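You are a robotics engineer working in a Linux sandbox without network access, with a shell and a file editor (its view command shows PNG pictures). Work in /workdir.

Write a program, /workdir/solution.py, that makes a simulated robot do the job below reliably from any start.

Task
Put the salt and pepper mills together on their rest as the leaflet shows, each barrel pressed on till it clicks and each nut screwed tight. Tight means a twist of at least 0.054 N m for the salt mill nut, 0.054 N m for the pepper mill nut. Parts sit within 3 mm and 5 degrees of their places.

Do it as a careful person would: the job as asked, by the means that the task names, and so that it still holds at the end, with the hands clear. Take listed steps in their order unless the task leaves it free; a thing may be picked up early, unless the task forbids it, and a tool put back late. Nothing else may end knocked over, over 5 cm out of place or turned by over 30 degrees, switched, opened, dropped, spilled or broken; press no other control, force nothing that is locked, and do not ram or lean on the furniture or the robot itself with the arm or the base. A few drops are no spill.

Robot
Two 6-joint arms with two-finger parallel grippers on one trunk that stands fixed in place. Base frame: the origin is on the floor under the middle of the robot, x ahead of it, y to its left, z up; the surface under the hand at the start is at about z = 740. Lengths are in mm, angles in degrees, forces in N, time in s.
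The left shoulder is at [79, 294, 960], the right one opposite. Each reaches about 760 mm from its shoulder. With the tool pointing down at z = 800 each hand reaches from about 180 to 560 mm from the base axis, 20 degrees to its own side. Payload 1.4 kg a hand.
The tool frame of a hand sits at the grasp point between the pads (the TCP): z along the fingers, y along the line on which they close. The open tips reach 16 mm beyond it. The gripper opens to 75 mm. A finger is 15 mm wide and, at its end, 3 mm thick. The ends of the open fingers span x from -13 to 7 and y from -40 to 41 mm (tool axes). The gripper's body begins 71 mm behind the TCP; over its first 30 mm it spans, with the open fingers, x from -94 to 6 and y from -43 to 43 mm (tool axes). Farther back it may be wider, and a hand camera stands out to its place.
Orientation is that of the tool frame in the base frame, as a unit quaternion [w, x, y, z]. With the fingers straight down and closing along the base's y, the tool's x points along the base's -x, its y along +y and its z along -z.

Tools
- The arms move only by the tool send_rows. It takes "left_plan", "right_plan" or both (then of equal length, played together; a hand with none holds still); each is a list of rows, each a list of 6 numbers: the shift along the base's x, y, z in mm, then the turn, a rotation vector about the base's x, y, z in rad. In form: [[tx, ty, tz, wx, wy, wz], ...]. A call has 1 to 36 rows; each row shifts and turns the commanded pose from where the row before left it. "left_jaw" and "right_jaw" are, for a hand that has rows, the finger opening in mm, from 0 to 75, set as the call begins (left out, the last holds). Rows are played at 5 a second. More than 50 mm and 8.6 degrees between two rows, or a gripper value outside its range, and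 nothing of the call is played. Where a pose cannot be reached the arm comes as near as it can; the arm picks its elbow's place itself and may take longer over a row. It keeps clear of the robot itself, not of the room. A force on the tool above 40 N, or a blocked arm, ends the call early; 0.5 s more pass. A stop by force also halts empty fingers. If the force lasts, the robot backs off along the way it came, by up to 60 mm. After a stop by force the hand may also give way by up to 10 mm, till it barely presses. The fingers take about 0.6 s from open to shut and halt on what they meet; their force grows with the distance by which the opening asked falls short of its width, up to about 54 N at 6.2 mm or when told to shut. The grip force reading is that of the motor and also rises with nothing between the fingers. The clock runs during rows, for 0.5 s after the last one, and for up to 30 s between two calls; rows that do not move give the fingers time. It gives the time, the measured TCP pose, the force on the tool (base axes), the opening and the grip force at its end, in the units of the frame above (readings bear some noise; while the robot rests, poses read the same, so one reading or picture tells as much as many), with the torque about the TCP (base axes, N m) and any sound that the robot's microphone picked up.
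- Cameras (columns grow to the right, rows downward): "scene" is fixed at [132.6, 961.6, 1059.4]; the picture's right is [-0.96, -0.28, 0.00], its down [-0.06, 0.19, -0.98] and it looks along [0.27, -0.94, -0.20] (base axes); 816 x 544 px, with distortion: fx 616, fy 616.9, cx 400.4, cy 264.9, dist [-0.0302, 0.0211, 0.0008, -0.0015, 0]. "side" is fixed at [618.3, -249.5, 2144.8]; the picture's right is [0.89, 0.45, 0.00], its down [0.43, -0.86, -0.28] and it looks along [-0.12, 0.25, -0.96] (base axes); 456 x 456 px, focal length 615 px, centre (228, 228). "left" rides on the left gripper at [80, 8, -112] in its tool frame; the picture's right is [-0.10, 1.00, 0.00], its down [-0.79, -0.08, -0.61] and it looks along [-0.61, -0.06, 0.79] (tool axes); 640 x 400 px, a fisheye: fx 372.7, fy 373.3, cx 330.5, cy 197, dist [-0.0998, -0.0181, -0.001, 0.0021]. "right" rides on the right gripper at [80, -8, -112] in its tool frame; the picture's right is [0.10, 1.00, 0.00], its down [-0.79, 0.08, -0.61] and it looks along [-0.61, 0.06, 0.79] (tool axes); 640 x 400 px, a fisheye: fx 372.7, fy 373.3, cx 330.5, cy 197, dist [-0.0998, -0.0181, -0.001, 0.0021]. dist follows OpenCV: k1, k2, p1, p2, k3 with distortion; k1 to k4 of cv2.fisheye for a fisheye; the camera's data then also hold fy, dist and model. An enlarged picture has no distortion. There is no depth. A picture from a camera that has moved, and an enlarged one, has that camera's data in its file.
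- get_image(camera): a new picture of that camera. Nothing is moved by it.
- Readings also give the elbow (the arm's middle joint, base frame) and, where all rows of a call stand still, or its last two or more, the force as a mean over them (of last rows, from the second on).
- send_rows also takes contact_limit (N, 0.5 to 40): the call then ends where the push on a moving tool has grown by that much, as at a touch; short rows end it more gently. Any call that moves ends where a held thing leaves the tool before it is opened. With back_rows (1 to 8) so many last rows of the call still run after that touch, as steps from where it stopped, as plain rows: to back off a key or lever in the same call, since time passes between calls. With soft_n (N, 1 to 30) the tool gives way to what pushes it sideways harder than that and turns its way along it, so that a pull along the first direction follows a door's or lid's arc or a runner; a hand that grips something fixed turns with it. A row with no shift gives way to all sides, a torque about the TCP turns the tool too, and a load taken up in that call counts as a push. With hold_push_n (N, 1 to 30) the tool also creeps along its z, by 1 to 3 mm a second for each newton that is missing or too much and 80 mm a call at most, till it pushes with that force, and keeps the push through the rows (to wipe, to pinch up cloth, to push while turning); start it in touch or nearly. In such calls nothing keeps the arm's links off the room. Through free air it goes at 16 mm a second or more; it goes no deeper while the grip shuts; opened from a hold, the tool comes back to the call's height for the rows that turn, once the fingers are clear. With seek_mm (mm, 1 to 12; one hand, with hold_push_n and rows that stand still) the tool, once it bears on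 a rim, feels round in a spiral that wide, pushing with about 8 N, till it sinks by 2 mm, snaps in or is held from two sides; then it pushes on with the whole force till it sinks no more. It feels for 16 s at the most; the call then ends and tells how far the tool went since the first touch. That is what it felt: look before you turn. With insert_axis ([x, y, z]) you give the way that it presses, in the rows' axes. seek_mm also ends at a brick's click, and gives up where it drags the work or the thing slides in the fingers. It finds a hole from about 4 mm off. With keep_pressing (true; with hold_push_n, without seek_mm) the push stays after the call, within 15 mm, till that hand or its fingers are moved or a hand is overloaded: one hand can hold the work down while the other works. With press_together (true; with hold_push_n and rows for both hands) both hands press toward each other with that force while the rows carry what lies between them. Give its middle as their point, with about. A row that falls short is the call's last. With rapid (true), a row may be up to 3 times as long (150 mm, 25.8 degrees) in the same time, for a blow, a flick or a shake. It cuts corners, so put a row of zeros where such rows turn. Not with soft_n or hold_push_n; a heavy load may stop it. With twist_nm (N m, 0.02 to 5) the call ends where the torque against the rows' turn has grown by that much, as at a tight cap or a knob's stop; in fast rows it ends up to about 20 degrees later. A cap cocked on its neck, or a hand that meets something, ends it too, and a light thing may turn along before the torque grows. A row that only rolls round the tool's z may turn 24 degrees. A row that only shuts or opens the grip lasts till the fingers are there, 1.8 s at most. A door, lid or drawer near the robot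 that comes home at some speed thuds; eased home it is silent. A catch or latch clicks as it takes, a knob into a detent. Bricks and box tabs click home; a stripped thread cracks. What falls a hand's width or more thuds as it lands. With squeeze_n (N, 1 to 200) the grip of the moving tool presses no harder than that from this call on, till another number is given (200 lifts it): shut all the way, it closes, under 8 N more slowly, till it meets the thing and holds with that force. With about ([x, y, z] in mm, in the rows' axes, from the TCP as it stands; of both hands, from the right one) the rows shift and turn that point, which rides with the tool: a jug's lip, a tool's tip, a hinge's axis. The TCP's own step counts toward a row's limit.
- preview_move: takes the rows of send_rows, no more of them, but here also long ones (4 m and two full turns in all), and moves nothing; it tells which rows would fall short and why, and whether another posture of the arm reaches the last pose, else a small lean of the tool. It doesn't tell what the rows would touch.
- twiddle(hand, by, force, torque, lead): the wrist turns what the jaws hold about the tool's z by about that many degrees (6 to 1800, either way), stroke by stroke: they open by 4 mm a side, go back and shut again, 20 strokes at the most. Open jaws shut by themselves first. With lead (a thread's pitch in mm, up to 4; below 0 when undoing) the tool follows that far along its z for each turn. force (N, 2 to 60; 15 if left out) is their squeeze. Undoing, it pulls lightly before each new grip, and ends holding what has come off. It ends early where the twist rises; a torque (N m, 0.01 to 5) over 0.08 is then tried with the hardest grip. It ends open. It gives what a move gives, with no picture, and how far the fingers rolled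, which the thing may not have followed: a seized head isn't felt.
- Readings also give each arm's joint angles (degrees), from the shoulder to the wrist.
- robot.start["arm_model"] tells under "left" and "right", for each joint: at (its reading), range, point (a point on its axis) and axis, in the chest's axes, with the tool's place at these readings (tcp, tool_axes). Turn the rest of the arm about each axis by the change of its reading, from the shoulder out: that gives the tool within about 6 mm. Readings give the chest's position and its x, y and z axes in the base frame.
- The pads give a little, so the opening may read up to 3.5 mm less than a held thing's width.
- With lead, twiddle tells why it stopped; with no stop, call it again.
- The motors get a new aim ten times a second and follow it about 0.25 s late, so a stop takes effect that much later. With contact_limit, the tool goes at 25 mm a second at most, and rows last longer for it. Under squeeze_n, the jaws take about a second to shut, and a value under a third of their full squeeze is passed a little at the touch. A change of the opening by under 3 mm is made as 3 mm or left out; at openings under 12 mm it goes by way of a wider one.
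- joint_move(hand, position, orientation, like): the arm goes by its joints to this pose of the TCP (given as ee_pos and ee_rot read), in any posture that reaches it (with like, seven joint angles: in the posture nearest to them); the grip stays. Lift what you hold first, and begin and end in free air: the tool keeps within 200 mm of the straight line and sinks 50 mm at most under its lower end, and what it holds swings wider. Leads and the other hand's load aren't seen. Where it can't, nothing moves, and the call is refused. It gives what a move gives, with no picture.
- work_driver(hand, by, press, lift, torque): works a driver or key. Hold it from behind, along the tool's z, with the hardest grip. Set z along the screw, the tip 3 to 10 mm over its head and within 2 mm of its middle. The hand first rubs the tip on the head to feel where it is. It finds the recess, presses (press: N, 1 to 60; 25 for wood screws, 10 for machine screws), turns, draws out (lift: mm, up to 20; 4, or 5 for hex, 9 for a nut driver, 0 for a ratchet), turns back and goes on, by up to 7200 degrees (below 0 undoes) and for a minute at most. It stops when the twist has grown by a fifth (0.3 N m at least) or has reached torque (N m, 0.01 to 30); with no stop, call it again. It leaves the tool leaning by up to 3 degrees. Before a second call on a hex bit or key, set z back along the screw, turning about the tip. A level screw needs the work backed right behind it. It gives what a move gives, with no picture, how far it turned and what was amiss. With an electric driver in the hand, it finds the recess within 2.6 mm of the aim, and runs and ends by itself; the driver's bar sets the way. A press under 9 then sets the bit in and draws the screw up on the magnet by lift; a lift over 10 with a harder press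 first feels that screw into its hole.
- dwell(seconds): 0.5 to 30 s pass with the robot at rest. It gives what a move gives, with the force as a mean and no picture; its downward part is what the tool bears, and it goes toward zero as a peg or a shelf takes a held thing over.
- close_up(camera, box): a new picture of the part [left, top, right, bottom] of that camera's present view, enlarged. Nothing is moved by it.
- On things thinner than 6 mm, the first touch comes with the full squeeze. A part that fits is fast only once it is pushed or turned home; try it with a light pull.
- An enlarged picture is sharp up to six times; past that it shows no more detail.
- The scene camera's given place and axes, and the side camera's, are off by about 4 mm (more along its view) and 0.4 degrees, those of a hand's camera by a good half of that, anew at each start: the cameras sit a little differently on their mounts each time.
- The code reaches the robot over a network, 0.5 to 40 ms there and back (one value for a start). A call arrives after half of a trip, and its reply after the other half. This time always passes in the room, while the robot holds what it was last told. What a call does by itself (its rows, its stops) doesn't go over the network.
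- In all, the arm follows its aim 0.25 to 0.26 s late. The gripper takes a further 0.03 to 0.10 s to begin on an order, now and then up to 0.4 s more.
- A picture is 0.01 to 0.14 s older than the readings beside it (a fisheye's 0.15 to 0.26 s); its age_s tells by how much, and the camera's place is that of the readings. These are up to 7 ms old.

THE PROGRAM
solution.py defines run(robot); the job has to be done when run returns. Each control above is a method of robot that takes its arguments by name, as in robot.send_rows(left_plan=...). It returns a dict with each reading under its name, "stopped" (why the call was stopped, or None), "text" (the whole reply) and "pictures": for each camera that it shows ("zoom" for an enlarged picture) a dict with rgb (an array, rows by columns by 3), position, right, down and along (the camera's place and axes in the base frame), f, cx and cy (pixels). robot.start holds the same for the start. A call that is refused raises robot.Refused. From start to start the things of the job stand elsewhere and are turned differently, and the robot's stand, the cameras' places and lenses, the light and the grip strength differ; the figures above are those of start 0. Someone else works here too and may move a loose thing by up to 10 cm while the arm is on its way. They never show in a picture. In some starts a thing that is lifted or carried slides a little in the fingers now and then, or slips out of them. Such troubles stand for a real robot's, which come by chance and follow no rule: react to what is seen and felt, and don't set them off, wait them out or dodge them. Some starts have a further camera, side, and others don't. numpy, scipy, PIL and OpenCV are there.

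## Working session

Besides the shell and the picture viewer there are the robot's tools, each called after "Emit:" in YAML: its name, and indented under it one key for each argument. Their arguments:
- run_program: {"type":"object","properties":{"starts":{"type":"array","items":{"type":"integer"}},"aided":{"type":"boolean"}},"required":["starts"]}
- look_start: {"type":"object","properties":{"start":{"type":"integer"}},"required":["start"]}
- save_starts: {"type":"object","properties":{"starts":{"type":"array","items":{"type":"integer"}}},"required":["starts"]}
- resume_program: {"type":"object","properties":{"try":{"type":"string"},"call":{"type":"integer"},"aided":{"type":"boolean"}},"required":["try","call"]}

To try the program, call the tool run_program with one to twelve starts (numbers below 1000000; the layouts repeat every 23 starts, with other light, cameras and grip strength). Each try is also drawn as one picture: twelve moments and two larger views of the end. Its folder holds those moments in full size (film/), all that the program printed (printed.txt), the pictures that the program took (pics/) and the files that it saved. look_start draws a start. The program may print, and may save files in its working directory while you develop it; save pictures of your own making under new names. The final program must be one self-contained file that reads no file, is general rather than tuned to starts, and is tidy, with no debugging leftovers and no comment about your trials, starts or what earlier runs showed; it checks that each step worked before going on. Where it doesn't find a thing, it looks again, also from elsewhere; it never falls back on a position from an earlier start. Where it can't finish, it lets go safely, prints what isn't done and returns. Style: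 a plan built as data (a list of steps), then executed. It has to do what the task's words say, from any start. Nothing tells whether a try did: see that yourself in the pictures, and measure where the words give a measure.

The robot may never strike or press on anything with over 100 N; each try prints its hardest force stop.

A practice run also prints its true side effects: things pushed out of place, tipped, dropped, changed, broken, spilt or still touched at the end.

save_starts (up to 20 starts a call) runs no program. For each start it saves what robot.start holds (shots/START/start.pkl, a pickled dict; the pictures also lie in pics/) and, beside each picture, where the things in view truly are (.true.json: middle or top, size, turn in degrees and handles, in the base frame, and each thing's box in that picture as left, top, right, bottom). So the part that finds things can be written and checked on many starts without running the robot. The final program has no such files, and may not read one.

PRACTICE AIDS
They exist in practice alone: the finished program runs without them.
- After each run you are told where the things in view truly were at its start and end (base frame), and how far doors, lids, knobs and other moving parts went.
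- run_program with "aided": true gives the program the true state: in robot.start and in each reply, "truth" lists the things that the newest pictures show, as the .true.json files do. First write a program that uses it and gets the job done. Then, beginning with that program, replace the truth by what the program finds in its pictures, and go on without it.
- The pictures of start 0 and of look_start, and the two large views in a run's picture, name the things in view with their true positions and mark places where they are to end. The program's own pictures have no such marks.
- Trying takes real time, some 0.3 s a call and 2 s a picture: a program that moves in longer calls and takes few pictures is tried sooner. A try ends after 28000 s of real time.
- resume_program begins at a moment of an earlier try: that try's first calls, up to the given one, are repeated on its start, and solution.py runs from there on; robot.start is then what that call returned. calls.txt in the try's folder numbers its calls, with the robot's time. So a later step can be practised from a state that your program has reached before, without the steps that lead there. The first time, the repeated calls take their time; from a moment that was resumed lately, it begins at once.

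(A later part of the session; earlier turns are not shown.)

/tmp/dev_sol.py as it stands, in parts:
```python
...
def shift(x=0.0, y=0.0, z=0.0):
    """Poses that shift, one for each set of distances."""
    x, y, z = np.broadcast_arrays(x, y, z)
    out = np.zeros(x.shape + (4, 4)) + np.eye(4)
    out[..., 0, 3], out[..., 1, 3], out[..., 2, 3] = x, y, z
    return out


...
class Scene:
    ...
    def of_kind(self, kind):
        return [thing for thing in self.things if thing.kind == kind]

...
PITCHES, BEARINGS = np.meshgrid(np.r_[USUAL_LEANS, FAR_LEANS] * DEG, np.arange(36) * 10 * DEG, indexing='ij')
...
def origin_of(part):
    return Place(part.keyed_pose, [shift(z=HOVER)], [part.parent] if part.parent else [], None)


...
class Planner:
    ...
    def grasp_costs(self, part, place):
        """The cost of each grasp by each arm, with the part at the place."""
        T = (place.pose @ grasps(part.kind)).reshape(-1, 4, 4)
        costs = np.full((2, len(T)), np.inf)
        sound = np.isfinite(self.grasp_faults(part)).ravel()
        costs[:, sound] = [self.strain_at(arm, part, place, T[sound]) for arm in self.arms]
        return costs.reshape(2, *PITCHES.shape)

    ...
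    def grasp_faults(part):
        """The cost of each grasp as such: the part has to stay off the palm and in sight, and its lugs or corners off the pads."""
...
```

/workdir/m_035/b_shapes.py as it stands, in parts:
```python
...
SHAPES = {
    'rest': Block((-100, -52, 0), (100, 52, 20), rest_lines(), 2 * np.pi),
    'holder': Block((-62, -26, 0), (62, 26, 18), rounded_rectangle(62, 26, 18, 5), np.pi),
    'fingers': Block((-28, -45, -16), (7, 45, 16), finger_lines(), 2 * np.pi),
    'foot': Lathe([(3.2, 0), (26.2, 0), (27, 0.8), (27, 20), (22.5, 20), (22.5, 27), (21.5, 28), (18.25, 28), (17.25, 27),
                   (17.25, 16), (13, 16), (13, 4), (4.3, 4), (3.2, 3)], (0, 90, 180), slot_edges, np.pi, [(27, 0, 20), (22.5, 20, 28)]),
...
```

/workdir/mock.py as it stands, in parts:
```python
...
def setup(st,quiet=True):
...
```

Emit:
run_program:
  starts: [230,232,237,238,239,241,243,246,247,250]

```text
start 230: the program ran to its end; ended at 880 s after 465 calls; force stops 0; side effects: none; picture: runs/035_start230/film.png
truly, at the start (base frame, mm): mill rest middle [354.0, 15.0, 750.0], turned -165.0 degrees; salt mill foot middle [583.0, -258.0, 754.0], turned -120.0 degrees; salt mill shaft middle [590.0, -157.0, 828.0], turned -90.0 degrees; salt burr ring middle [470.0, 184.0, 751.0], turned 86.0 degrees; spacer sleeve middle [567.0, -7.0, 751.0], turned 97.0 degrees; guide collar middle [751.0, -186.0, 749.0], turned 84.0 degrees; salt mill head middle [519.0, 86.0, 758.0], turned 162.0 degrees; pepper mill foot middle [566.0, 411.0, 754.0], turned -169.0 degrees; pepper mill shaft middle [589.0, -93.0, 828.0], turned -65.0 degrees; pepper burr ring middle [722.0, -90.0, 751.0], turned 174.0 degrees; spacer sleeve middle [620.0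, 149.0, 751.0], turned -43.0 degrees; guide collar middle [600.0, 79.0, 749.0], turned -129.0 degrees; pepper mill head middle [248.0, 246.0, 758.0], turned 40.0 degrees; salt mill barrel middle [510.0, 293.0, 766.0], turned -31.0 degrees; salt mill nut middle [377.0, -98.0, 749.0], turned -57.0 degrees; pepper mill barrel middle [457.0, -206.0, 766.0], turned -91.0 degrees
truly, at the end (base frame, mm): mill rest middle [354.0, 15.0, 750.0], turned -165.0 degrees; salt mill foot middle [406.0, 18.0, 767.0], turned -40.0 degrees; salt mill shaft middle [406.0, 18.0, 829.0], turned -39.0 degrees; salt burr ring middle [406.0, 18.0, 780.0], turned 140.0 degrees; spacer sleeve middle [567.0, -7.0, 751.0], turned 97.0 degrees; guide collar middle [751.0, -186.0, 749.0], turned 84.0 degrees; salt mill head middle [519.0, 86.0, 758.0], turned 162.0 degrees; pepper mill foot middle [309.0, -8.0, 767.0], turned 64.0 degrees; pepper mill shaft middle [309.0, -8.0, 829.0], turned -41.0 degrees; pepper burr ring middle [771.0, -133.0, 751.0], turned 175.0 degrees; spacer sleeve middle [620.0, 149.0, 751.0], turned -43.0 degrees; guide collar middle [600.0, 79.0, 749.0], turned -129.0 degrees; pepper mill head middle [248.0, 246.0, 758.0], turned 40.0 degrees; salt mill barrel middle [510.0, 293.0, 766.0], turned -31.0 degrees; salt mill nut middle [377.0, -98.0, 749.0], turned -57.0 degrees; pepper mill barrel middle [457.0, -206.0, 766.0], turned -91.0 degrees
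Trying again to fit the pepper mill's shaft, because the shaft is held up 3 mm above its seat.
Trying again to fit the pepper mill's ring, because the ring is not where it should be.
Stopped because the ring cannot be found again. Not done: fit the pepper mill's ring; fit the salt mill's sleeve; fit the pepper mill's sleeve; fit the salt mill's barrel; press home the salt mill's barrel; fit the pepper mill's barrel; press home the pepper mill's barrel; fit the salt mill's collar; fit the pepper mill's collar; fit the salt mill's head; fit the pepper mill's head; fit the salt mill's nut; screw down the salt mill's nut; tighten the salt mill's nut; fit the pepper mill's nut; screw down the pepper mill's nut; tighten the pepper mill's nut; look the mills over

start 232: the program ran to its end; ended at 2399 s after 1480 calls; force stops 0; side effects: none; picture: runs/035_start232/film.png
truly, at the start (base frame, mm): mill rest middle [486.0, 69.0, 750.0], turned -95.0 degrees; salt mill foot middle [608.0, 194.0, 754.0], turned 148.0 degrees; salt mill shaft middle [580.0, -152.0, 828.0], turned -60.0 degrees; salt burr ring middle [406.0, 298.0, 751.0], turned -157.0 degrees; spacer sleeve middle [645.0, -40.0, 751.0], turned 158.0 degrees; guide collar middle [373.0, -240.0, 749.0], turned 9.0 degrees; salt mill head middle [355.0, -30.0, 758.0], turned -55.0 degrees; pepper mill foot middle [334.0, 210.0, 754.0], turned 97.0 degrees; pepper mill shaft middle [547.0, -97.0, 828.0], turned -35.0 degrees; pepper burr ring middle [369.0, -337.0, 751.0], turned 27.0 degrees; spacer sleeve middle [458.0, -217.0, 751.0], turned -26.0 degrees; guide collar middle [625.0, 317.0, 749.0], turned -64.0 degrees; pepper mill head middle [548.0, 350.0, 758.0], turned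 5.0 degrees; salt mill barrel middle [537.0, 277.0, 766.0], turned -1.0 degrees; salt mill nut middle [484.0, -282.0, 749.0], turned 173.0 degrees; pepper mill barrel middle [655.0, -283.0, 766.0], turned -20.0 degrees
truly, at the end (base frame, mm): mill rest middle [486.0, 69.0, 750.0], turned -95.0 degrees; salt mill foot middle [501.0, 117.0, 767.0], turned 154.0 degrees; salt mill shaft middle [501.0, 117.0, 829.0], turned -164.0 degrees; salt burr ring middle [502.0, 117.0, 780.0], turned 155.0 degrees; spacer sleeve middle [502.0, 117.0, 792.0], turned 75.0 degrees; guide collar middle [493.0, 18.0, 860.0], turned 29.0 degrees; salt mill head middle [501.0, 117.0, 878.0], turned -158.0 degrees; pepper mill foot middle [492.0, 18.0, 767.0], turned 137.0 degrees; pepper mill shaft middle [493.0, 18.0, 829.0], turned -121.0 degrees; pepper burr ring middle [493.0, 18.0, 780.0], turned 138.0 degrees; spacer sleeve middle [493.0, 18.0, 792.0], turned -65.0 degrees; guide collar middle [501.0, 117.0, 859.0], turned -117.0 degrees; pepper mill head middle [493.0, 18.0, 878.0], turned -119.0 degrees; salt mill barrel middle [501.0, 117.0, 815.0], turned 118.0 degrees; salt mill nut middle [501.0, 117.0, 906.0], turned 167.0 degrees; pepper mill barrel middle [493.0, 18.0, 815.0], turned 143.0 degrees
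The salt mill's nut has taken a twist of 0.26 N m.
The pepper mill's nut has taken a twist of 0.23 N m.
Both mills are put together.

start 237: the program ran to its end; ended at 2483 s after 1562 calls; force stops 1, the hardest at 40 N; side effects: none; picture: runs/035_start237/film.png
truly, at the start (base frame, mm): mill rest middle [480.0, -20.0, 750.0], turned -90.0 degrees; salt mill foot middle [369.0, -370.0, 754.0], turned -141.0 degrees; salt mill shaft middle [637.0, -103.0, 828.0], turned -72.0 degrees; salt burr ring middle [211.0, 159.0, 751.0], turned 12.0 degrees; spacer sleeve middle [271.0, 228.0, 751.0], turned 70.0 degrees; guide collar middle [388.0, -193.0, 749.0], turned 83.0 degrees; salt mill head middle [352.0, 36.0, 758.0], turned -112.0 degrees; pepper mill foot middle [461.0, 307.0, 754.0], turned -82.0 degrees; pepper mill shaft middle [618.0, -42.0, 828.0], turned -47.0 degrees; pepper burr ring middle [305.0, -211.0, 751.0], turned 149.0 degrees; spacer sleeve middle [653.0, 67.0, 751.0], turned -57.0 degrees; guide collar middle [502.0, 195.0, 749.0], turned -177.0 degrees; pepper mill head middle [516.0, -207.0, 758.0], turned -90.0 degrees; salt mill barrel middle [423.0, 172.0, 766.0], turned 93.0 degrees; salt mill nut middle [381.0, -136.0, 749.0], turned -85.0 degrees; pepper mill barrel middle [629.0, -362.0, 766.0], turned 70.0 degrees
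truly, at the end (base frame, mm): mill rest middle [480.0, -20.0, 750.0], turned -90.0 degrees; salt mill foot middle [489.0, 30.0, 767.0], turned -45.0 degrees; salt mill shaft middle [489.0, 30.0, 829.0], turned -69.0 degrees; salt burr ring middle [490.0, 30.0, 780.0], turned 135.0 degrees; spacer sleeve middle [491.0, -70.0, 792.0], turned 163.0 degrees; guide collar middle [489.0, 30.0, 859.0], turned 107.0 degrees; salt mill head middle [489.0, 30.0, 878.0], turned -153.0 degrees; pepper mill foot middle [491.0, -70.0, 767.0], turned -152.0 degrees; pepper mill shaft middle [491.0, -70.0, 829.0], turned 80.0 degrees; pepper burr ring middle [491.0, -70.0, 780.0], turned -152.0 degrees; spacer sleeve middle [489.0, 30.0, 792.0], turned -101.0 degrees; guide collar middle [491.0, -70.0, 859.0], turned 139.0 degrees; pepper mill head middle [491.0, -70.0, 878.0], turned 85.0 degrees; salt mill barrel middle [489.0, 30.0, 815.0], turned 146.0 degrees; salt mill nut middle [489.0, 30.0, 906.0], turned -44.0 degrees; pepper mill barrel middle [491.0, -70.0, 815.0], turned -124.0 degrees
Trying again to press home the salt mill's barrel, because the left arm was stopped: stopped in row 1 (left hand): the force on the tool passed its limit at 40 N (the readings are from after the stop); the commanded pose is now the measured one.
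The salt mill's nut has taken a twist of 0.44 N m.
The pepper mill's nut has taken a twist of 0.17 N m.
Both mills are put together.

start 238: the program ran to its end; ended at 2423 s after 1491 calls; force stops 0; side effects: none; picture: runs/035_start238/film.png
truly, at the start (base frame, mm): mill rest middle [473.0, 35.0, 750.0], turned -90.0 degrees; salt mill foot middle [271.0, -26.0, 754.0], turned 23.0 degrees; salt mill shaft middle [651.0, -125.0, 828.0], turned -71.0 degrees; salt burr ring middle [498.0, 337.0, 751.0], turned -6.0 degrees; spacer sleeve middle [549.0, 147.0, 751.0], turned -57.0 degrees; guide collar middle [704.0, -217.0, 749.0], turned 62.0 degrees; salt mill head middle [414.0, 293.0, 758.0], turned -124.0 degrees; pepper mill foot middle [301.0, 452.0, 754.0], turned 36.0 degrees; pepper mill shaft middle [630.0, -65.0, 828.0], turned -46.0 degrees; pepper burr ring middle [332.0, 129.0, 751.0], turned -167.0 degrees; spacer sleeve middle [579.0, 87.0, 751.0], turned -83.0 degrees; guide collar middle [420.0, 209.0, 749.0], turned 156.0 degrees; pepper mill head middle [600.0, 218.0, 758.0], turned -126.0 degrees; salt mill barrel middle [607.0, 346.0, 766.0], turned 7.0 degrees; salt mill nut middle [348.0, -179.0, 749.0], turned 84.0 degrees; pepper mill barrel middle [519.0, -179.0, 766.0], turned 127.0 degrees
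truly, at the end (base frame, mm): mill rest middle [473.0, 35.0, 750.0], turned -90.0 degrees; salt mill foot middle [483.0, 84.0, 767.0], turned -22.0 degrees; salt mill shaft middle [484.0, 84.0, 829.0], turned 23.0 degrees; salt burr ring middle [484.0, 85.0, 780.0], turned -22.0 degrees; spacer sleeve middle [484.0, 84.0, 792.0], turned -4.0 degrees; guide collar middle [484.0, -15.0, 859.0], turned 77.0 degrees; salt mill head middle [484.0, 84.0, 878.0], turned -62.0 degrees; pepper mill foot middle [483.0, -15.0, 767.0], turned -144.0 degrees; pepper mill shaft middle [484.0, -15.0, 829.0], turned 137.0 degrees; pepper burr ring middle [483.0, -15.0, 780.0], turned -144.0 degrees; spacer sleeve middle [484.0, -15.0, 792.0], turned 93.0 degrees; guide collar middle [484.0, 85.0, 859.0], turned 122.0 degrees; pepper mill head middle [484.0, -15.0, 878.0], turned 53.0 degrees; salt mill barrel middle [483.0, 85.0, 815.0], turned -142.0 degrees; salt mill nut middle [484.0, 84.0, 906.0], turned -124.0 degrees; pepper mill barrel middle [483.0, -15.0, 815.0], turned -133.0 degrees
Trying again to fit the salt mill's barrel, because the left arm was stopped: stopped in row 6 (left hand): the held thing left the tool; the commanded pose is now the measured one.
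The salt mill's nut has taken a twist of 0.24 N m.
The pepper mill's nut has taken a twist of 0.20 N m.
Both mills are put together.

start 239: the program ran to its end; ended at 2616 s after 1713 calls; force stops 0; side effects: none; picture: runs/035_start239/film.png
truly, at the start (base frame, mm): mill rest middle [562.0, 134.0, 750.0], turned -8.0 degrees; salt mill foot middle [273.0, -94.0, 754.0], turned -14.0 degrees; salt mill shaft middle [544.0, -81.0, 828.0], turned -79.0 degrees; salt burr ring middle [410.0, 203.0, 751.0], turned 78.0 degrees; spacer sleeve middle [384.0, 354.0, 751.0], turned 1.0 degrees; guide collar middle [405.0, -197.0, 749.0], turned -143.0 degrees; salt mill head middle [396.0, 99.0, 758.0], turned 163.0 degrees; pepper mill foot middle [340.0, 233.0, 754.0], turned 178.0 degrees; pepper mill shaft middle [531.0, -18.0, 828.0], turned -54.0 degrees; pepper burr ring middle [344.0, -14.0, 751.0], turned -68.0 degrees; spacer sleeve middle [659.0, -140.0, 751.0], turned 49.0 degrees; guide collar middle [429.0, 279.0, 749.0], turned -40.0 degrees; pepper mill head middle [621.0, 258.0, 758.0], turned 96.0 degrees; salt mill barrel middle [525.0, 370.0, 766.0], turned 42.0 degrees; salt mill nut middle [679.0, -7.0, 749.0], turned 48.0 degrees; pepper mill barrel middle [432.0, -276.0, 766.0], turned 179.0 degrees
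truly, at the end (base frame, mm): mill rest middle [562.0, 134.0, 750.0], turned -8.0 degrees; salt mill foot middle [514.0, 151.0, 767.0], turned -16.0 degrees; salt mill shaft middle [514.0, 150.0, 829.0], turned -74.0 degrees; salt burr ring middle [515.0, 151.0, 780.0], turned -15.0 degrees; spacer sleeve middle [515.0, 151.0, 792.0], turned -100.0 degrees; guide collar middle [614.0, 136.0, 859.0], turned -115.0 degrees; salt mill head middle [515.0, 150.0, 878.0], turned 111.0 degrees; pepper mill foot middle [613.0, 137.0, 767.0], turned 165.0 degrees; pepper mill shaft middle [613.0, 136.0, 829.0], turned 108.0 degrees; pepper burr ring middle [613.0, 136.0, 780.0], turned -15.0 degrees; spacer sleeve middle [613.0, 136.0, 792.0], turned -143.0 degrees; guide collar middle [515.0, 151.0, 859.0], turned -105.0 degrees; pepper mill head middle [613.0, 136.0, 878.0], turned -156.0 degrees; salt mill barrel middle [514.0, 151.0, 815.0], turned -165.0 degrees; salt mill nut middle [514.0, 150.0, 906.0], turned 44.0 degrees; pepper mill barrel middle [613.0, 137.0, 815.0], turned 65.0 degrees
Trying again to fit the salt mill's ring, because a pose was out of the reach of the left arm.
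Trying again to press home the pepper mill's barrel, because the left arm was stopped: stopped in row 1 (left hand): the arm was blocked; the commanded pose is now the measured one.
The salt mill's nut has taken a twist of 0.23 N m.
The pepper mill's nut has taken a twist of 0.22 N m.
Both mills are put together.

start 241: the program ran to its end; ended at 2475 s after 1528 calls; force stops 0; side effects: none; picture: runs/035_start241/film.png
truly, at the start (base frame, mm): mill rest middle [519.0, 86.0, 750.0], turned 90.0 degrees; salt mill foot middle [498.0, -369.0, 754.0], turned -105.0 degrees; salt mill shaft middle [598.0, -164.0, 828.0], turned -85.0 degrees; salt burr ring middle [622.0, 79.0, 751.0], turned 134.0 degrees; spacer sleeve middle [431.0, 119.0, 751.0], turned -6.0 degrees; guide collar middle [406.0, -2.0, 749.0], turned 135.0 degrees; salt mill head middle [367.0, 201.0, 758.0], turned -158.0 degrees; pepper mill foot middle [457.0, 284.0, 754.0], turned -132.0 degrees; pepper mill shaft middle [593.0, -100.0, 828.0], turned -60.0 degrees; pepper burr ring middle [510.0, -193.0, 751.0], turned -29.0 degrees; spacer sleeve middle [732.0, -212.0, 751.0], turned 170.0 degrees; guide collar middle [456.0, -83.0, 749.0], turned 102.0 degrees; pepper mill head middle [478.0, 377.0, 758.0], turned -76.0 degrees; salt mill barrel middle [568.0, 306.0, 766.0], turned 89.0 degrees; salt mill nut middle [422.0, -213.0, 749.0], turned -42.0 degrees; pepper mill barrel middle [634.0, -301.0, 766.0], turned 158.0 degrees
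truly, at the end (base frame, mm): mill rest middle [519.0, 86.0, 750.0], turned 90.0 degrees; salt mill foot middle [510.0, 36.0, 767.0], turned -34.0 degrees; salt mill shaft middle [511.0, 36.0, 829.0], turned -64.0 degrees; salt burr ring middle [511.0, 35.0, 780.0], turned 146.0 degrees; spacer sleeve middle [511.0, 35.0, 792.0], turned -35.0 degrees; guide collar middle [511.0, 36.0, 859.0], turned 114.0 degrees; salt mill head middle [511.0, 36.0, 878.0], turned -148.0 degrees; pepper mill foot middle [510.0, 136.0, 767.0], turned 158.0 degrees; pepper mill shaft middle [510.0, 136.0, 829.0], turned -131.0 degrees; pepper burr ring middle [511.0, 136.0, 780.0], turned -22.0 degrees; spacer sleeve middle [511.0, 136.0, 792.0], turned 107.0 degrees; guide collar middle [510.0, 136.0, 859.0], turned 97.0 degrees; pepper mill head middle [511.0, 135.0, 878.0], turned 145.0 degrees; salt mill barrel middle [510.0, 36.0, 815.0], turned 148.0 degrees; salt mill nut middle [511.0, 36.0, 906.0], turned 37.0 degrees; pepper mill barrel middle [510.0, 136.0, 815.0], turned -170.0 degrees
Trying again to fit the salt mill's shaft, because the shaft is held up 11 mm above its seat.
Trying again to fit the salt mill's barrel, because the left arm was stopped: stopped in row 8 (left hand): the held thing left the tool; the commanded pose is now the measured one.
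The salt mill's nut has taken a twist of 0.14 N m.
The pepper mill's nut has taken a twist of 0.17 N m.
Both mills are put together.

start 243: the program ran to its end; ended at 2270 s after 1396 calls; force stops 0; side effects: none; picture: runs/035_start243/film.png
truly, at the start (base frame, mm): mill rest middle [490.0, -82.0, 750.0], turned -91.0 degrees; salt mill foot middle [371.0, -242.0, 754.0], turned 26.0 degrees; salt mill shaft middle [530.0, -320.0, 828.0], turned -114.0 degrees; salt burr ring middle [576.0, 279.0, 751.0], turned -75.0 degrees; spacer sleeve middle [525.0, 101.0, 751.0], turned 43.0 degrees; guide collar middle [374.0, -92.0, 749.0], turned -97.0 degrees; salt mill head middle [376.0, 34.0, 758.0], turned 60.0 degrees; pepper mill foot middle [269.0, 170.0, 754.0], turned -2.0 degrees; pepper mill shaft middle [556.0, -262.0, 828.0], turned -89.0 degrees; pepper burr ring middle [473.0, -457.0, 751.0], turned 24.0 degrees; spacer sleeve middle [462.0, 144.0, 751.0], turned -143.0 degrees; guide collar middle [471.0, 250.0, 749.0], turned 144.0 degrees; pepper mill head middle [604.0, -25.0, 758.0], turned 82.0 degrees; salt mill barrel middle [574.0, 173.0, 766.0], turned 99.0 degrees; salt mill nut middle [435.0, -353.0, 749.0], turned 145.0 degrees; pepper mill barrel middle [622.0, -124.0, 766.0], turned -163.0 degrees
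truly, at the end (base frame, mm): mill rest middle [490.0, -82.0, 750.0], turned -91.0 degrees; salt mill foot middle [501.0, -32.0, 767.0], turned 28.0 degrees; salt mill shaft middle [501.0, -32.0, 829.0], turned -32.0 degrees; salt burr ring middle [502.0, -32.0, 780.0], turned -152.0 degrees; spacer sleeve middle [502.0, -32.0, 792.0], turned 61.0 degrees; guide collar middle [500.0, -132.0, 859.0], turned -118.0 degrees; salt mill head middle [501.0, -32.0, 878.0], turned 65.0 degrees; pepper mill foot middle [500.0, -132.0, 767.0], turned 8.0 degrees; pepper mill shaft middle [499.0, -132.0, 829.0], turned -164.0 degrees; pepper burr ring middle [500.0, -132.0, 780.0], turned 8.0 degrees; spacer sleeve middle [499.0, -132.0, 792.0], turned 101.0 degrees; guide collar middle [501.0, -32.0, 859.0], turned 87.0 degrees; pepper mill head middle [499.0, -132.0, 878.0], turned -68.0 degrees; salt mill barrel middle [502.0, -33.0, 815.0], turned 95.0 degrees; salt mill nut middle [501.0, -32.0, 906.0], turned -107.0 degrees; pepper mill barrel middle [500.0, -132.0, 815.0], turned -82.0 degrees
Trying again to fit the salt mill's barrel, because the barrel is not where it should be.
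The salt mill's nut has taken a twist of 0.16 N m.
The pepper mill's nut has taken a twist of 0.23 N m.
Both mills are put together.

start 246: the program ran to its end; ended at 2308 s after 1428 calls; force stops 0; side effects: none; picture: runs/035_start246/film.png
truly, at the start (base frame, mm): mill rest middle [506.0, -163.0, 750.0], turned -83.0 degrees; salt mill foot middle [270.0, -263.0, 754.0], turned 176.0 degrees; salt mill shaft middle [560.0, -387.0, 828.0], turned -86.0 degrees; salt burr ring middle [357.0, 225.0, 751.0], turned 25.0 degrees; spacer sleeve middle [381.0, -168.0, 751.0], turned -14.0 degrees; guide collar middle [398.0, -530.0, 749.0], turned -155.0 degrees; salt mill head middle [622.0, 89.0, 758.0], turned -31.0 degrees; pepper mill foot middle [272.0, 75.0, 754.0], turned -142.0 degrees; pepper mill shaft middle [556.0, -323.0, 828.0], turned -61.0 degrees; pepper burr ring middle [457.0, 19.0, 751.0], turned 90.0 degrees; spacer sleeve middle [617.0, -301.0, 751.0], turned -136.0 degrees; guide collar middle [517.0, 99.0, 749.0], turned 81.0 degrees; pepper mill head middle [584.0, -13.0, 758.0], turned 90.0 degrees; salt mill barrel middle [634.0, -175.0, 766.0], turned -120.0 degrees; salt mill nut middle [319.0, -205.0, 749.0], turned -121.0 degrees; pepper mill barrel middle [457.0, -423.0, 766.0], turned 106.0 degrees
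truly, at the end (base frame, mm): mill rest middle [506.0, -163.0, 750.0], turned -83.0 degrees; salt mill foot middle [509.0, -112.0, 767.0], turned -165.0 degrees; salt mill shaft middle [509.0, -112.0, 829.0], turned 45.0 degrees; salt burr ring middle [509.0, -113.0, 780.0], turned 15.0 degrees; spacer sleeve middle [523.0, -212.0, 792.0], turned -10.0 degrees; guide collar middle [509.0, -112.0, 859.0], turned -124.0 degrees; salt mill head middle [509.0, -112.0, 878.0], turned 44.0 degrees; pepper mill foot middle [523.0, -212.0, 767.0], turned -171.0 degrees; pepper mill shaft middle [523.0, -212.0, 829.0], turned -60.0 degrees; pepper burr ring middle [523.0, -212.0, 780.0], turned 9.0 degrees; spacer sleeve middle [509.0, -113.0, 792.0], turned 20.0 degrees; guide collar middle [523.0, -212.0, 859.0], turned 30.0 degrees; pepper mill head middle [523.0, -212.0, 878.0], turned 123.0 degrees; salt mill barrel middle [509.0, -113.0, 815.0], turned 135.0 degrees; salt mill nut middle [509.0, -112.0, 906.0], turned 43.0 degrees; pepper mill barrel middle [523.0, -212.0, 815.0], turned -172.0 degrees
The salt mill's nut has taken a twist of 0.21 N m.
The pepper mill's nut has taken a twist of 0.19 N m.
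Both mills are put together.

start 247: the program ran to its end; ended at 2448 s after 1543 calls; force stops 0; side effects: none; picture: runs/035_start247/film.png
truly, at the start (base frame, mm): mill rest middle [483.0, 16.0, 750.0], turned -84.0 degrees; salt mill foot middle [540.0, -203.0, 754.0], turned -94.0 degrees; salt mill shaft middle [633.0, -184.0, 828.0], turned -95.0 degrees; salt burr ring middle [585.0, 100.0, 751.0], turned -15.0 degrees; spacer sleeve middle [475.0, 177.0, 751.0], turned -131.0 degrees; guide collar middle [349.0, -189.0, 749.0], turned -58.0 degrees; salt mill head middle [466.0, 360.0, 758.0], turned -88.0 degrees; pepper mill foot middle [361.0, 369.0, 754.0], turned 161.0 degrees; pepper mill shaft middle [638.0, -120.0, 828.0], turned -70.0 degrees; pepper burr ring middle [642.0, -35.0, 751.0], turned -97.0 degrees; spacer sleeve middle [371.0, -58.0, 751.0], turned 134.0 degrees; guide collar middle [574.0, 369.0, 749.0], turned -14.0 degrees; pepper mill head middle [584.0, 202.0, 758.0], turned -66.0 degrees; salt mill barrel middle [594.0, 292.0, 766.0], turned -13.0 degrees; salt mill nut middle [419.0, -184.0, 749.0], turned -1.0 degrees; pepper mill barrel middle [484.0, -332.0, 766.0], turned 93.0 degrees
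truly, at the end (base frame, mm): mill rest middle [483.0, 16.0, 750.0], turned -84.0 degrees; salt mill foot middle [489.0, 67.0, 767.0], turned -35.0 degrees; salt mill shaft middle [489.0, 66.0, 829.0], turned 94.0 degrees; salt burr ring middle [490.0, 67.0, 780.0], turned -36.0 degrees; spacer sleeve middle [488.0, 66.0, 792.0], turned -20.0 degrees; guide collar middle [499.0, -32.0, 860.0], turned -69.0 degrees; salt mill head middle [489.0, 66.0, 878.0], turned 10.0 degrees; pepper mill foot middle [499.0, -33.0, 767.0], turned 36.0 degrees; pepper mill shaft middle [499.0, -32.0, 829.0], turned 119.0 degrees; pepper burr ring middle [499.0, -32.0, 780.0], turned -144.0 degrees; spacer sleeve middle [499.0, -32.0, 792.0], turned -42.0 degrees; guide collar middle [489.0, 66.0, 859.0], turned -61.0 degrees; pepper mill head middle [499.0, -32.0, 878.0], turned 122.0 degrees; salt mill barrel middle [489.0, 66.0, 815.0], turned -179.0 degrees; salt mill nut middle [489.0, 66.0, 906.0], turned -143.0 degrees; pepper mill barrel middle [499.0, -33.0, 815.0], turned -154.0 degrees
Trying again to fit the pepper mill's shaft, because the shaft is held up 12 mm above its seat.
The salt mill's nut has taken a twist of 0.18 N m.
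The pepper mill's nut has taken a twist of 0.24 N m.
Both mills are put together.

start 250: the program ran to its end; ended at 2196 s after 1341 calls; force stops 0; side effects: none; picture: runs/035_start250/film.png
truly, at the start (base frame, mm): mill rest middle [423.0, 15.0, 750.0], turned -157.0 degrees; salt mill foot middle [623.0, 131.0, 754.0], turned 102.0 degrees; salt mill shaft middle [608.0, -15.0, 828.0], turned -90.0 degrees; salt burr ring middle [272.0, 224.0, 751.0], turned -8.0 degrees; spacer sleeve middle [375.0, 283.0, 751.0], turned 40.0 degrees; guide collar middle [384.0, -186.0, 749.0], turned 162.0 degrees; salt mill head middle [358.0, 210.0, 758.0], turned -130.0 degrees; pepper mill foot middle [281.0, 338.0, 754.0], turned -22.0 degrees; pepper mill shaft middle [608.0, 49.0, 828.0], turned -65.0 degrees; pepper burr ring middle [459.0, -279.0, 751.0], turned -149.0 degrees; spacer sleeve middle [538.0, 159.0, 751.0], turned 167.0 degrees; guide collar middle [628.0, 351.0, 749.0], turned -172.0 degrees; pepper mill head middle [610.0, 243.0, 758.0], turned 135.0 degrees; salt mill barrel middle [499.0, 392.0, 766.0], turned -7.0 degrees; salt mill nut middle [379.0, -104.0, 749.0], turned 87.0 degrees; pepper mill barrel middle [629.0, -113.0, 766.0], turned 173.0 degrees
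truly, at the end (base frame, mm): mill rest middle [423.0, 15.0, 750.0], turned -157.0 degrees; salt mill foot middle [473.0, 25.0, 767.0], turned 136.0 degrees; salt mill shaft middle [473.0, 25.0, 829.0], turned 132.0 degrees; salt burr ring middle [473.0, 25.0, 780.0], turned 136.0 degrees; spacer sleeve middle [473.0, 25.0, 792.0], turned -106.0 degrees; guide collar middle [473.0, 25.0, 859.0], turned 175.0 degrees; salt mill head middle [473.0, 24.0, 878.0], turned 138.0 degrees; pepper mill foot middle [380.0, -14.0, 767.0], turned -144.0 degrees; pepper mill shaft middle [380.0, -14.0, 829.0], turned -175.0 degrees; pepper burr ring middle [381.0, -13.0, 780.0], turned -145.0 degrees; spacer sleeve middle [380.0, -14.0, 792.0], turned 9.0 degrees; guide collar middle [380.0, -14.0, 859.0], turned 123.0 degrees; pepper mill head middle [380.0, -14.0, 878.0], turned 12.0 degrees; salt mill barrel middle [473.0, 25.0, 815.0], turned 95.0 degrees; salt mill nut middle [473.0, 25.0, 906.0], turned 8.0 degrees; pepper mill barrel middle [381.0, -14.0, 815.0], turned 137.0 degrees
The salt mill's nut has taken a twist of 0.27 N m.
The pepper mill's nut has taken a twist of 0.19 N m.
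Both mills are put together.
```

```bash
cd /workdir; cat fin.py; cp solution.py final_035.py; python3 fin.py 035; ls runs/035_start230 runs/035_start230/pics | head -20; tail -30 runs/035_start230/calls.txt | cut -c1-160
```

```text
import cv2,glob,sys,numpy as np
tiles=[]
for d in sorted(glob.glob(f'/workdir/runs/{sys.argv[1]}_start*')):
    f=sorted(glob.glob(d+'/pics/*_zoom.png'),key=lambda f:int(f.split('/')[-1].split('_')[0]))
    for g in (f[-3],f[-1]):
        im=cv2.resize(cv2.imread(g),(250,250),interpolation=cv2.INTER_AREA); im=(255*(im/255.)**.8).astype(np.uint8)
        cv2.putText(im,d.split('start')[1],(4,18),0,.6,(0,255,255),2); tiles.append(im)
while len(tiles)%6: tiles.append(0*tiles[0])
cv2.imwrite('/workdir/pics/m.png',np.vstack([np.hstack(tiles[i:i+6]) for i in range(0,len(tiles),6)]))
runs/035_start230:
calls.txt
film
film.png
pics
printed.txt
solution.py

runs/035_start230/pics:
000_left.json
000_left.png
000_right.json
000_right.png
000_scene.json
000_scene.png
000_side.json
000_side.png
003_zoom.json
003_zoom.png
005_zoom.json
436 787.0 s send_rows
437 787.1 s close_up
438 796.9 s send_rows
439 796.9 s close_up
440 801.3 s close_up
441 807.8 s send_rows
442 807.9 s close_up
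443 811.0 s close_up
444 811.9 s close_up
445 819.2 s send_rows
446 819.2 s close_up
447 824.2 s close_up
448 825.6 s close_up
449 831.6 s send_rows
450 831.6 s close_up
451 834.8 s close_up
452 836.0 s close_up
453 844.4 s send_rows
454 844.4 s close_up
455 854.2 s send_rows
456 854.2 s close_up
457 857.8 s close_up
458 867.2 s send_rows
459 867.2 s close_up
460 870.9 s send_rows
461 871.0 s close_up
462 874.1 s send_rows
463 874.1 s close_up
464 875.8 s send_rows
465 880.4 s send_rows
```

View /workdir/runs/035_start230/film.png

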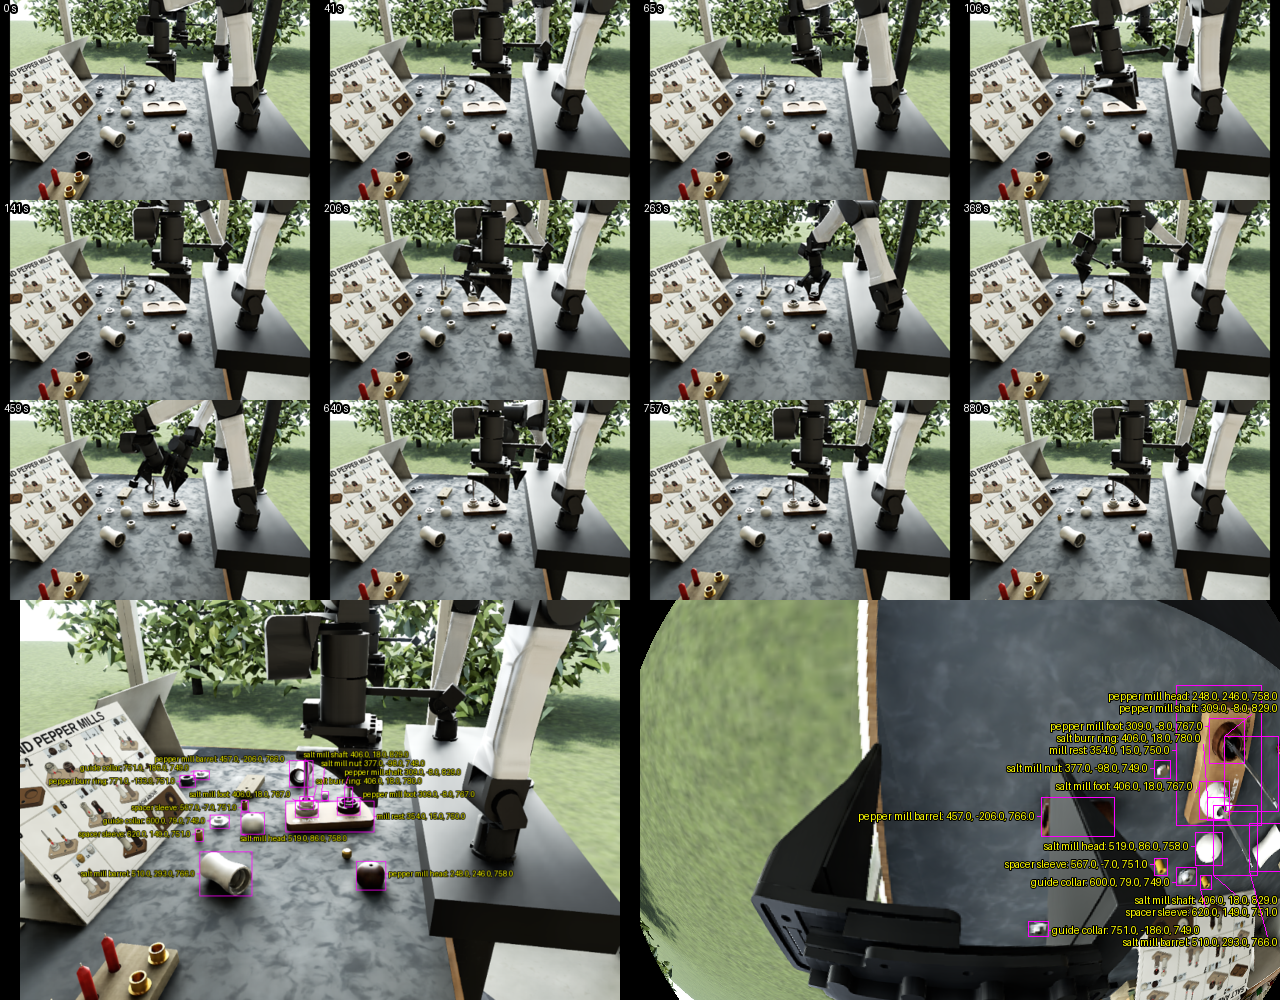

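View /workdir/pics/m.png

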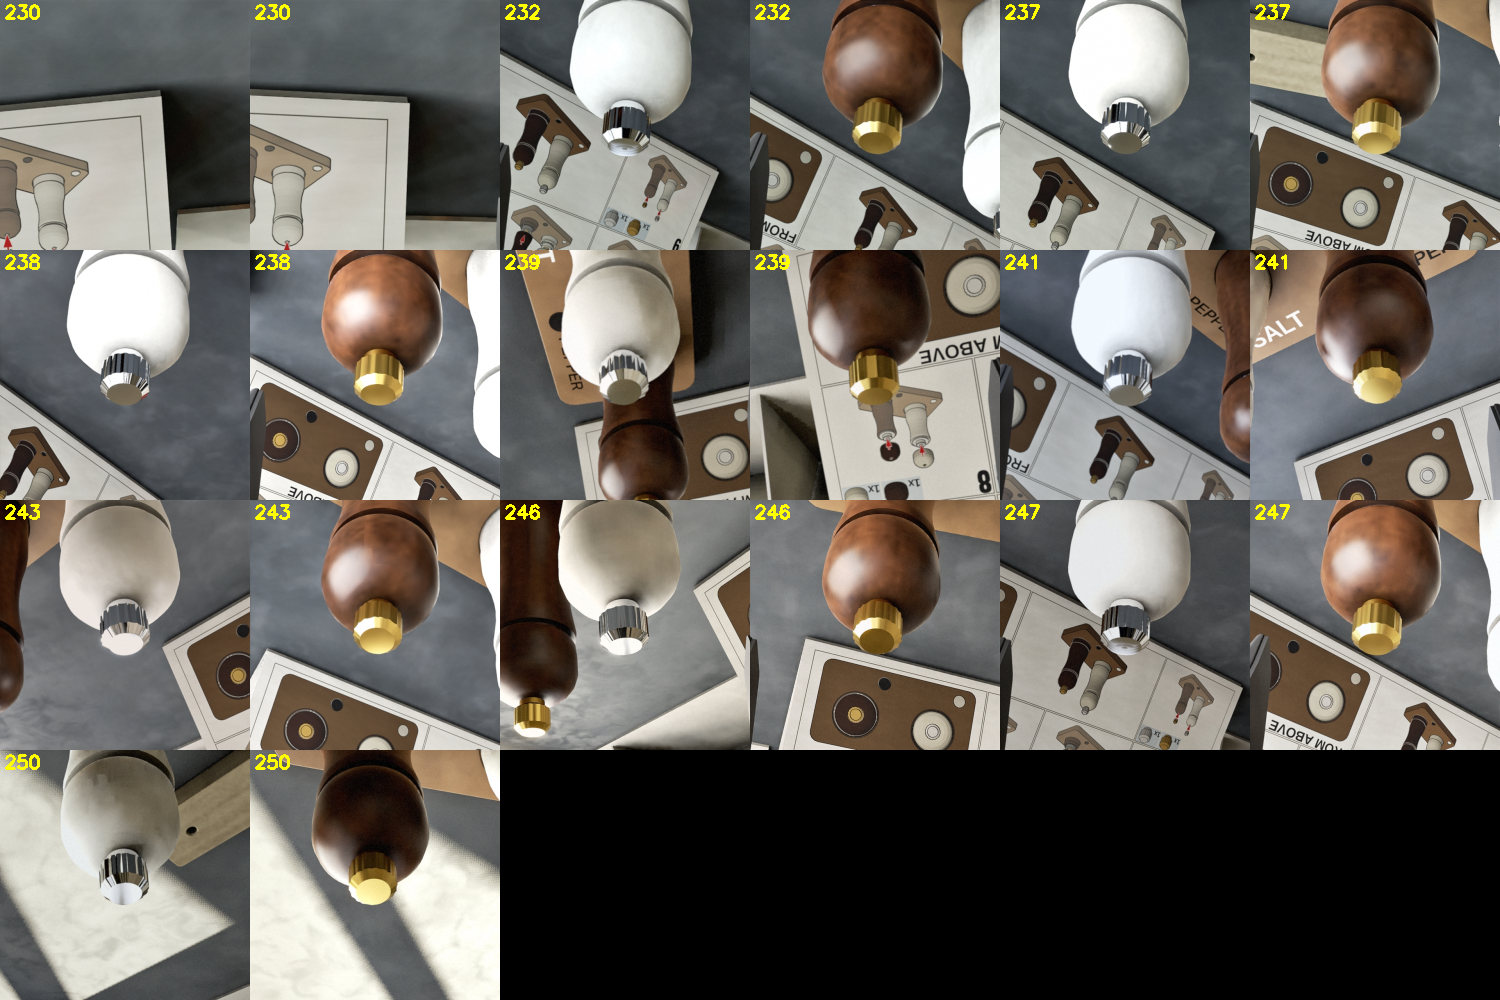

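```bash
cd /workdir; export OMP_NUM_THREADS=1; sed -n '/^PARTS/,/^HOVER\|^$/p' m/b_shapes.py; grep -n "Handling\|HOVER =\|FINGER_HULLS =\|PALM_HULL =" -A3 m/b_shapes.py | head -60; python3 build.py x5.py 9000; cp solution.py /tmp/dev_sol.py; cp final_035.py solution.py; cat > /tmp/t.py <<'EOF'
import os; os.environ['SOL']='/tmp/dev_sol.py'
import mock, numpy as np
m=mock.m; m.note=lambda *a:None
robot,job=mock.setup(0)
for kind in m.PARTS:
    if kind=='shaft': continue
    part=job.scene.of_kind(kind)[0]; keep=part.local.copy(); out=[]
    saved=job.scene.things; job.scene.things=[part]
    for r in range(700,780,5):
        part.local=m.shift(60+r,-300,740)@m.SHAPES[kind].restings[kind=='barrel']
        if kind=='barrel': part.local=m.shift(60+r-41,-300,740)@m.SHAPES[kind].restings[1]
        c=job.planner.grasp_costs(part,m.origin_of(part))+job.planner.grasp_faults(part)
        k=np.unravel_index(c.argmin(),c.shape)
        out.append(f'{r}:{c.min():.0f}/{m.PITCHES[k[1:]]/m.DEG:.0f}' if np.isfinite(c.min()) else f'{r}:-')
    part.local=keep; job.scene.things=saved
    print(kind,' '.join(out))
EOF
python3 - < /tmp/t.py
```

```text
PARTS = {
    'foot': Handling(0, [(7, 'rest')], 3, 2.4, (17.5, 6), 54),
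    'shaft': Handling(0.7, [(12, 'foot')], 2.5, 2.4, (72, 72), 6),
    'ring': Handling(16, [(12, 'foot')], 4.3, 2.4, (20.5, 2), 34),
    'sleeve': Handling(27.5, [(124, 'shaft')], 35, 2.4, (15, 7), 15),
    'barrel': Handling(20, [(8, 'foot')], 9.5, 9.5, (46, 46), 46),
    'collar': Handling(97, [(54, 'shaft'), (7, 'barrel')], 3.5, 2.4, (20, -1.5), 28),
    'head': Handling(107, [(44, 'shaft')], 5, 2.4, (14, 12), 52),
    'nut': Handling(143, [(8, 'head')], 5.9, 7.3, (12, 8), 19.6),
}
HOVER, RECESS, SHAFT_TIP = 40, 7, 151
285:Handling = namedtuple('Handling', 'seat entries slides sits grips width')
286-PARTS = {
287:    'foot': Handling(0, [(7, 'rest')], 3, 2.4, (17.5, 6), 54),
288:    'shaft': Handling(0.7, [(12, 'foot')], 2.5, 2.4, (72, 72), 6),
289:    'ring': Handling(16, [(12, 'foot')], 4.3, 2.4, (20.5, 2), 34),
290:    'sleeve': Handling(27.5, [(124, 'shaft')], 35, 2.4, (15, 7), 15),
291:    'barrel': Handling(20, [(8, 'foot')], 9.5, 9.5, (46, 46), 46),
292:    'collar': Handling(97, [(54, 'shaft'), (7, 'barrel')], 3.5, 2.4, (20, -1.5), 28),
293:    'head': Handling(107, [(44, 'shaft')], 5, 2.4, (14, 12), 52),
294:    'nut': Handling(143, [(8, 'head')], 5.9, 7.3, (12, 8), 19.6),
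295-}
296-HOVER, RECESS, SHAFT_TIP = 40, 7, 151
2790 lines
foot 700:5/54 705:6/54 710:12/54 715:16/56 720:- 725:- 730:- 735:- 740:- 745:- 750:- 755:- 760:- 765:- 770:- 775:-
ring 700:3/54 705:4/54 710:11/54 715:13/57 720:18/57 725:- 730:- 735:- 740:- 745:- 750:- 755:- 760:- 765:- 770:- 775:-
sleeve 700:7/54 705:8/54 710:14/54 715:19/56 720:- 725:- 730:- 735:- 740:- 745:- 750:- 755:- 760:- 765:- 770:- 775:-
barrel 700:1/138 705:1/144 710:1/144 715:1/144 720:1/144 725:1/144 730:2/144 735:2/144 740:3/144 745:8/150 750:9/150 755:10/150 760:13/150 765:- 770:- 775:-
collar 700:3/54 705:4/54 710:11/54 715:13/57 720:18/57 725:- 730:- 735:- 740:- 745:- 750:- 755:- 760:- 765:- 770:- 775:-
head 700:8/54 705:9/54 710:15/54 715:20/56 720:- 725:- 730:- 735:- 740:- 745:- 750:- 755:- 760:- 765:- 770:- 775:-
nut 700:11/51 705:12/54 710:17/54 715:- 720:- 725:- 730:- 735:- 740:- 745:- 750:- 755:- 760:- 765:- 770:- 775:-
```

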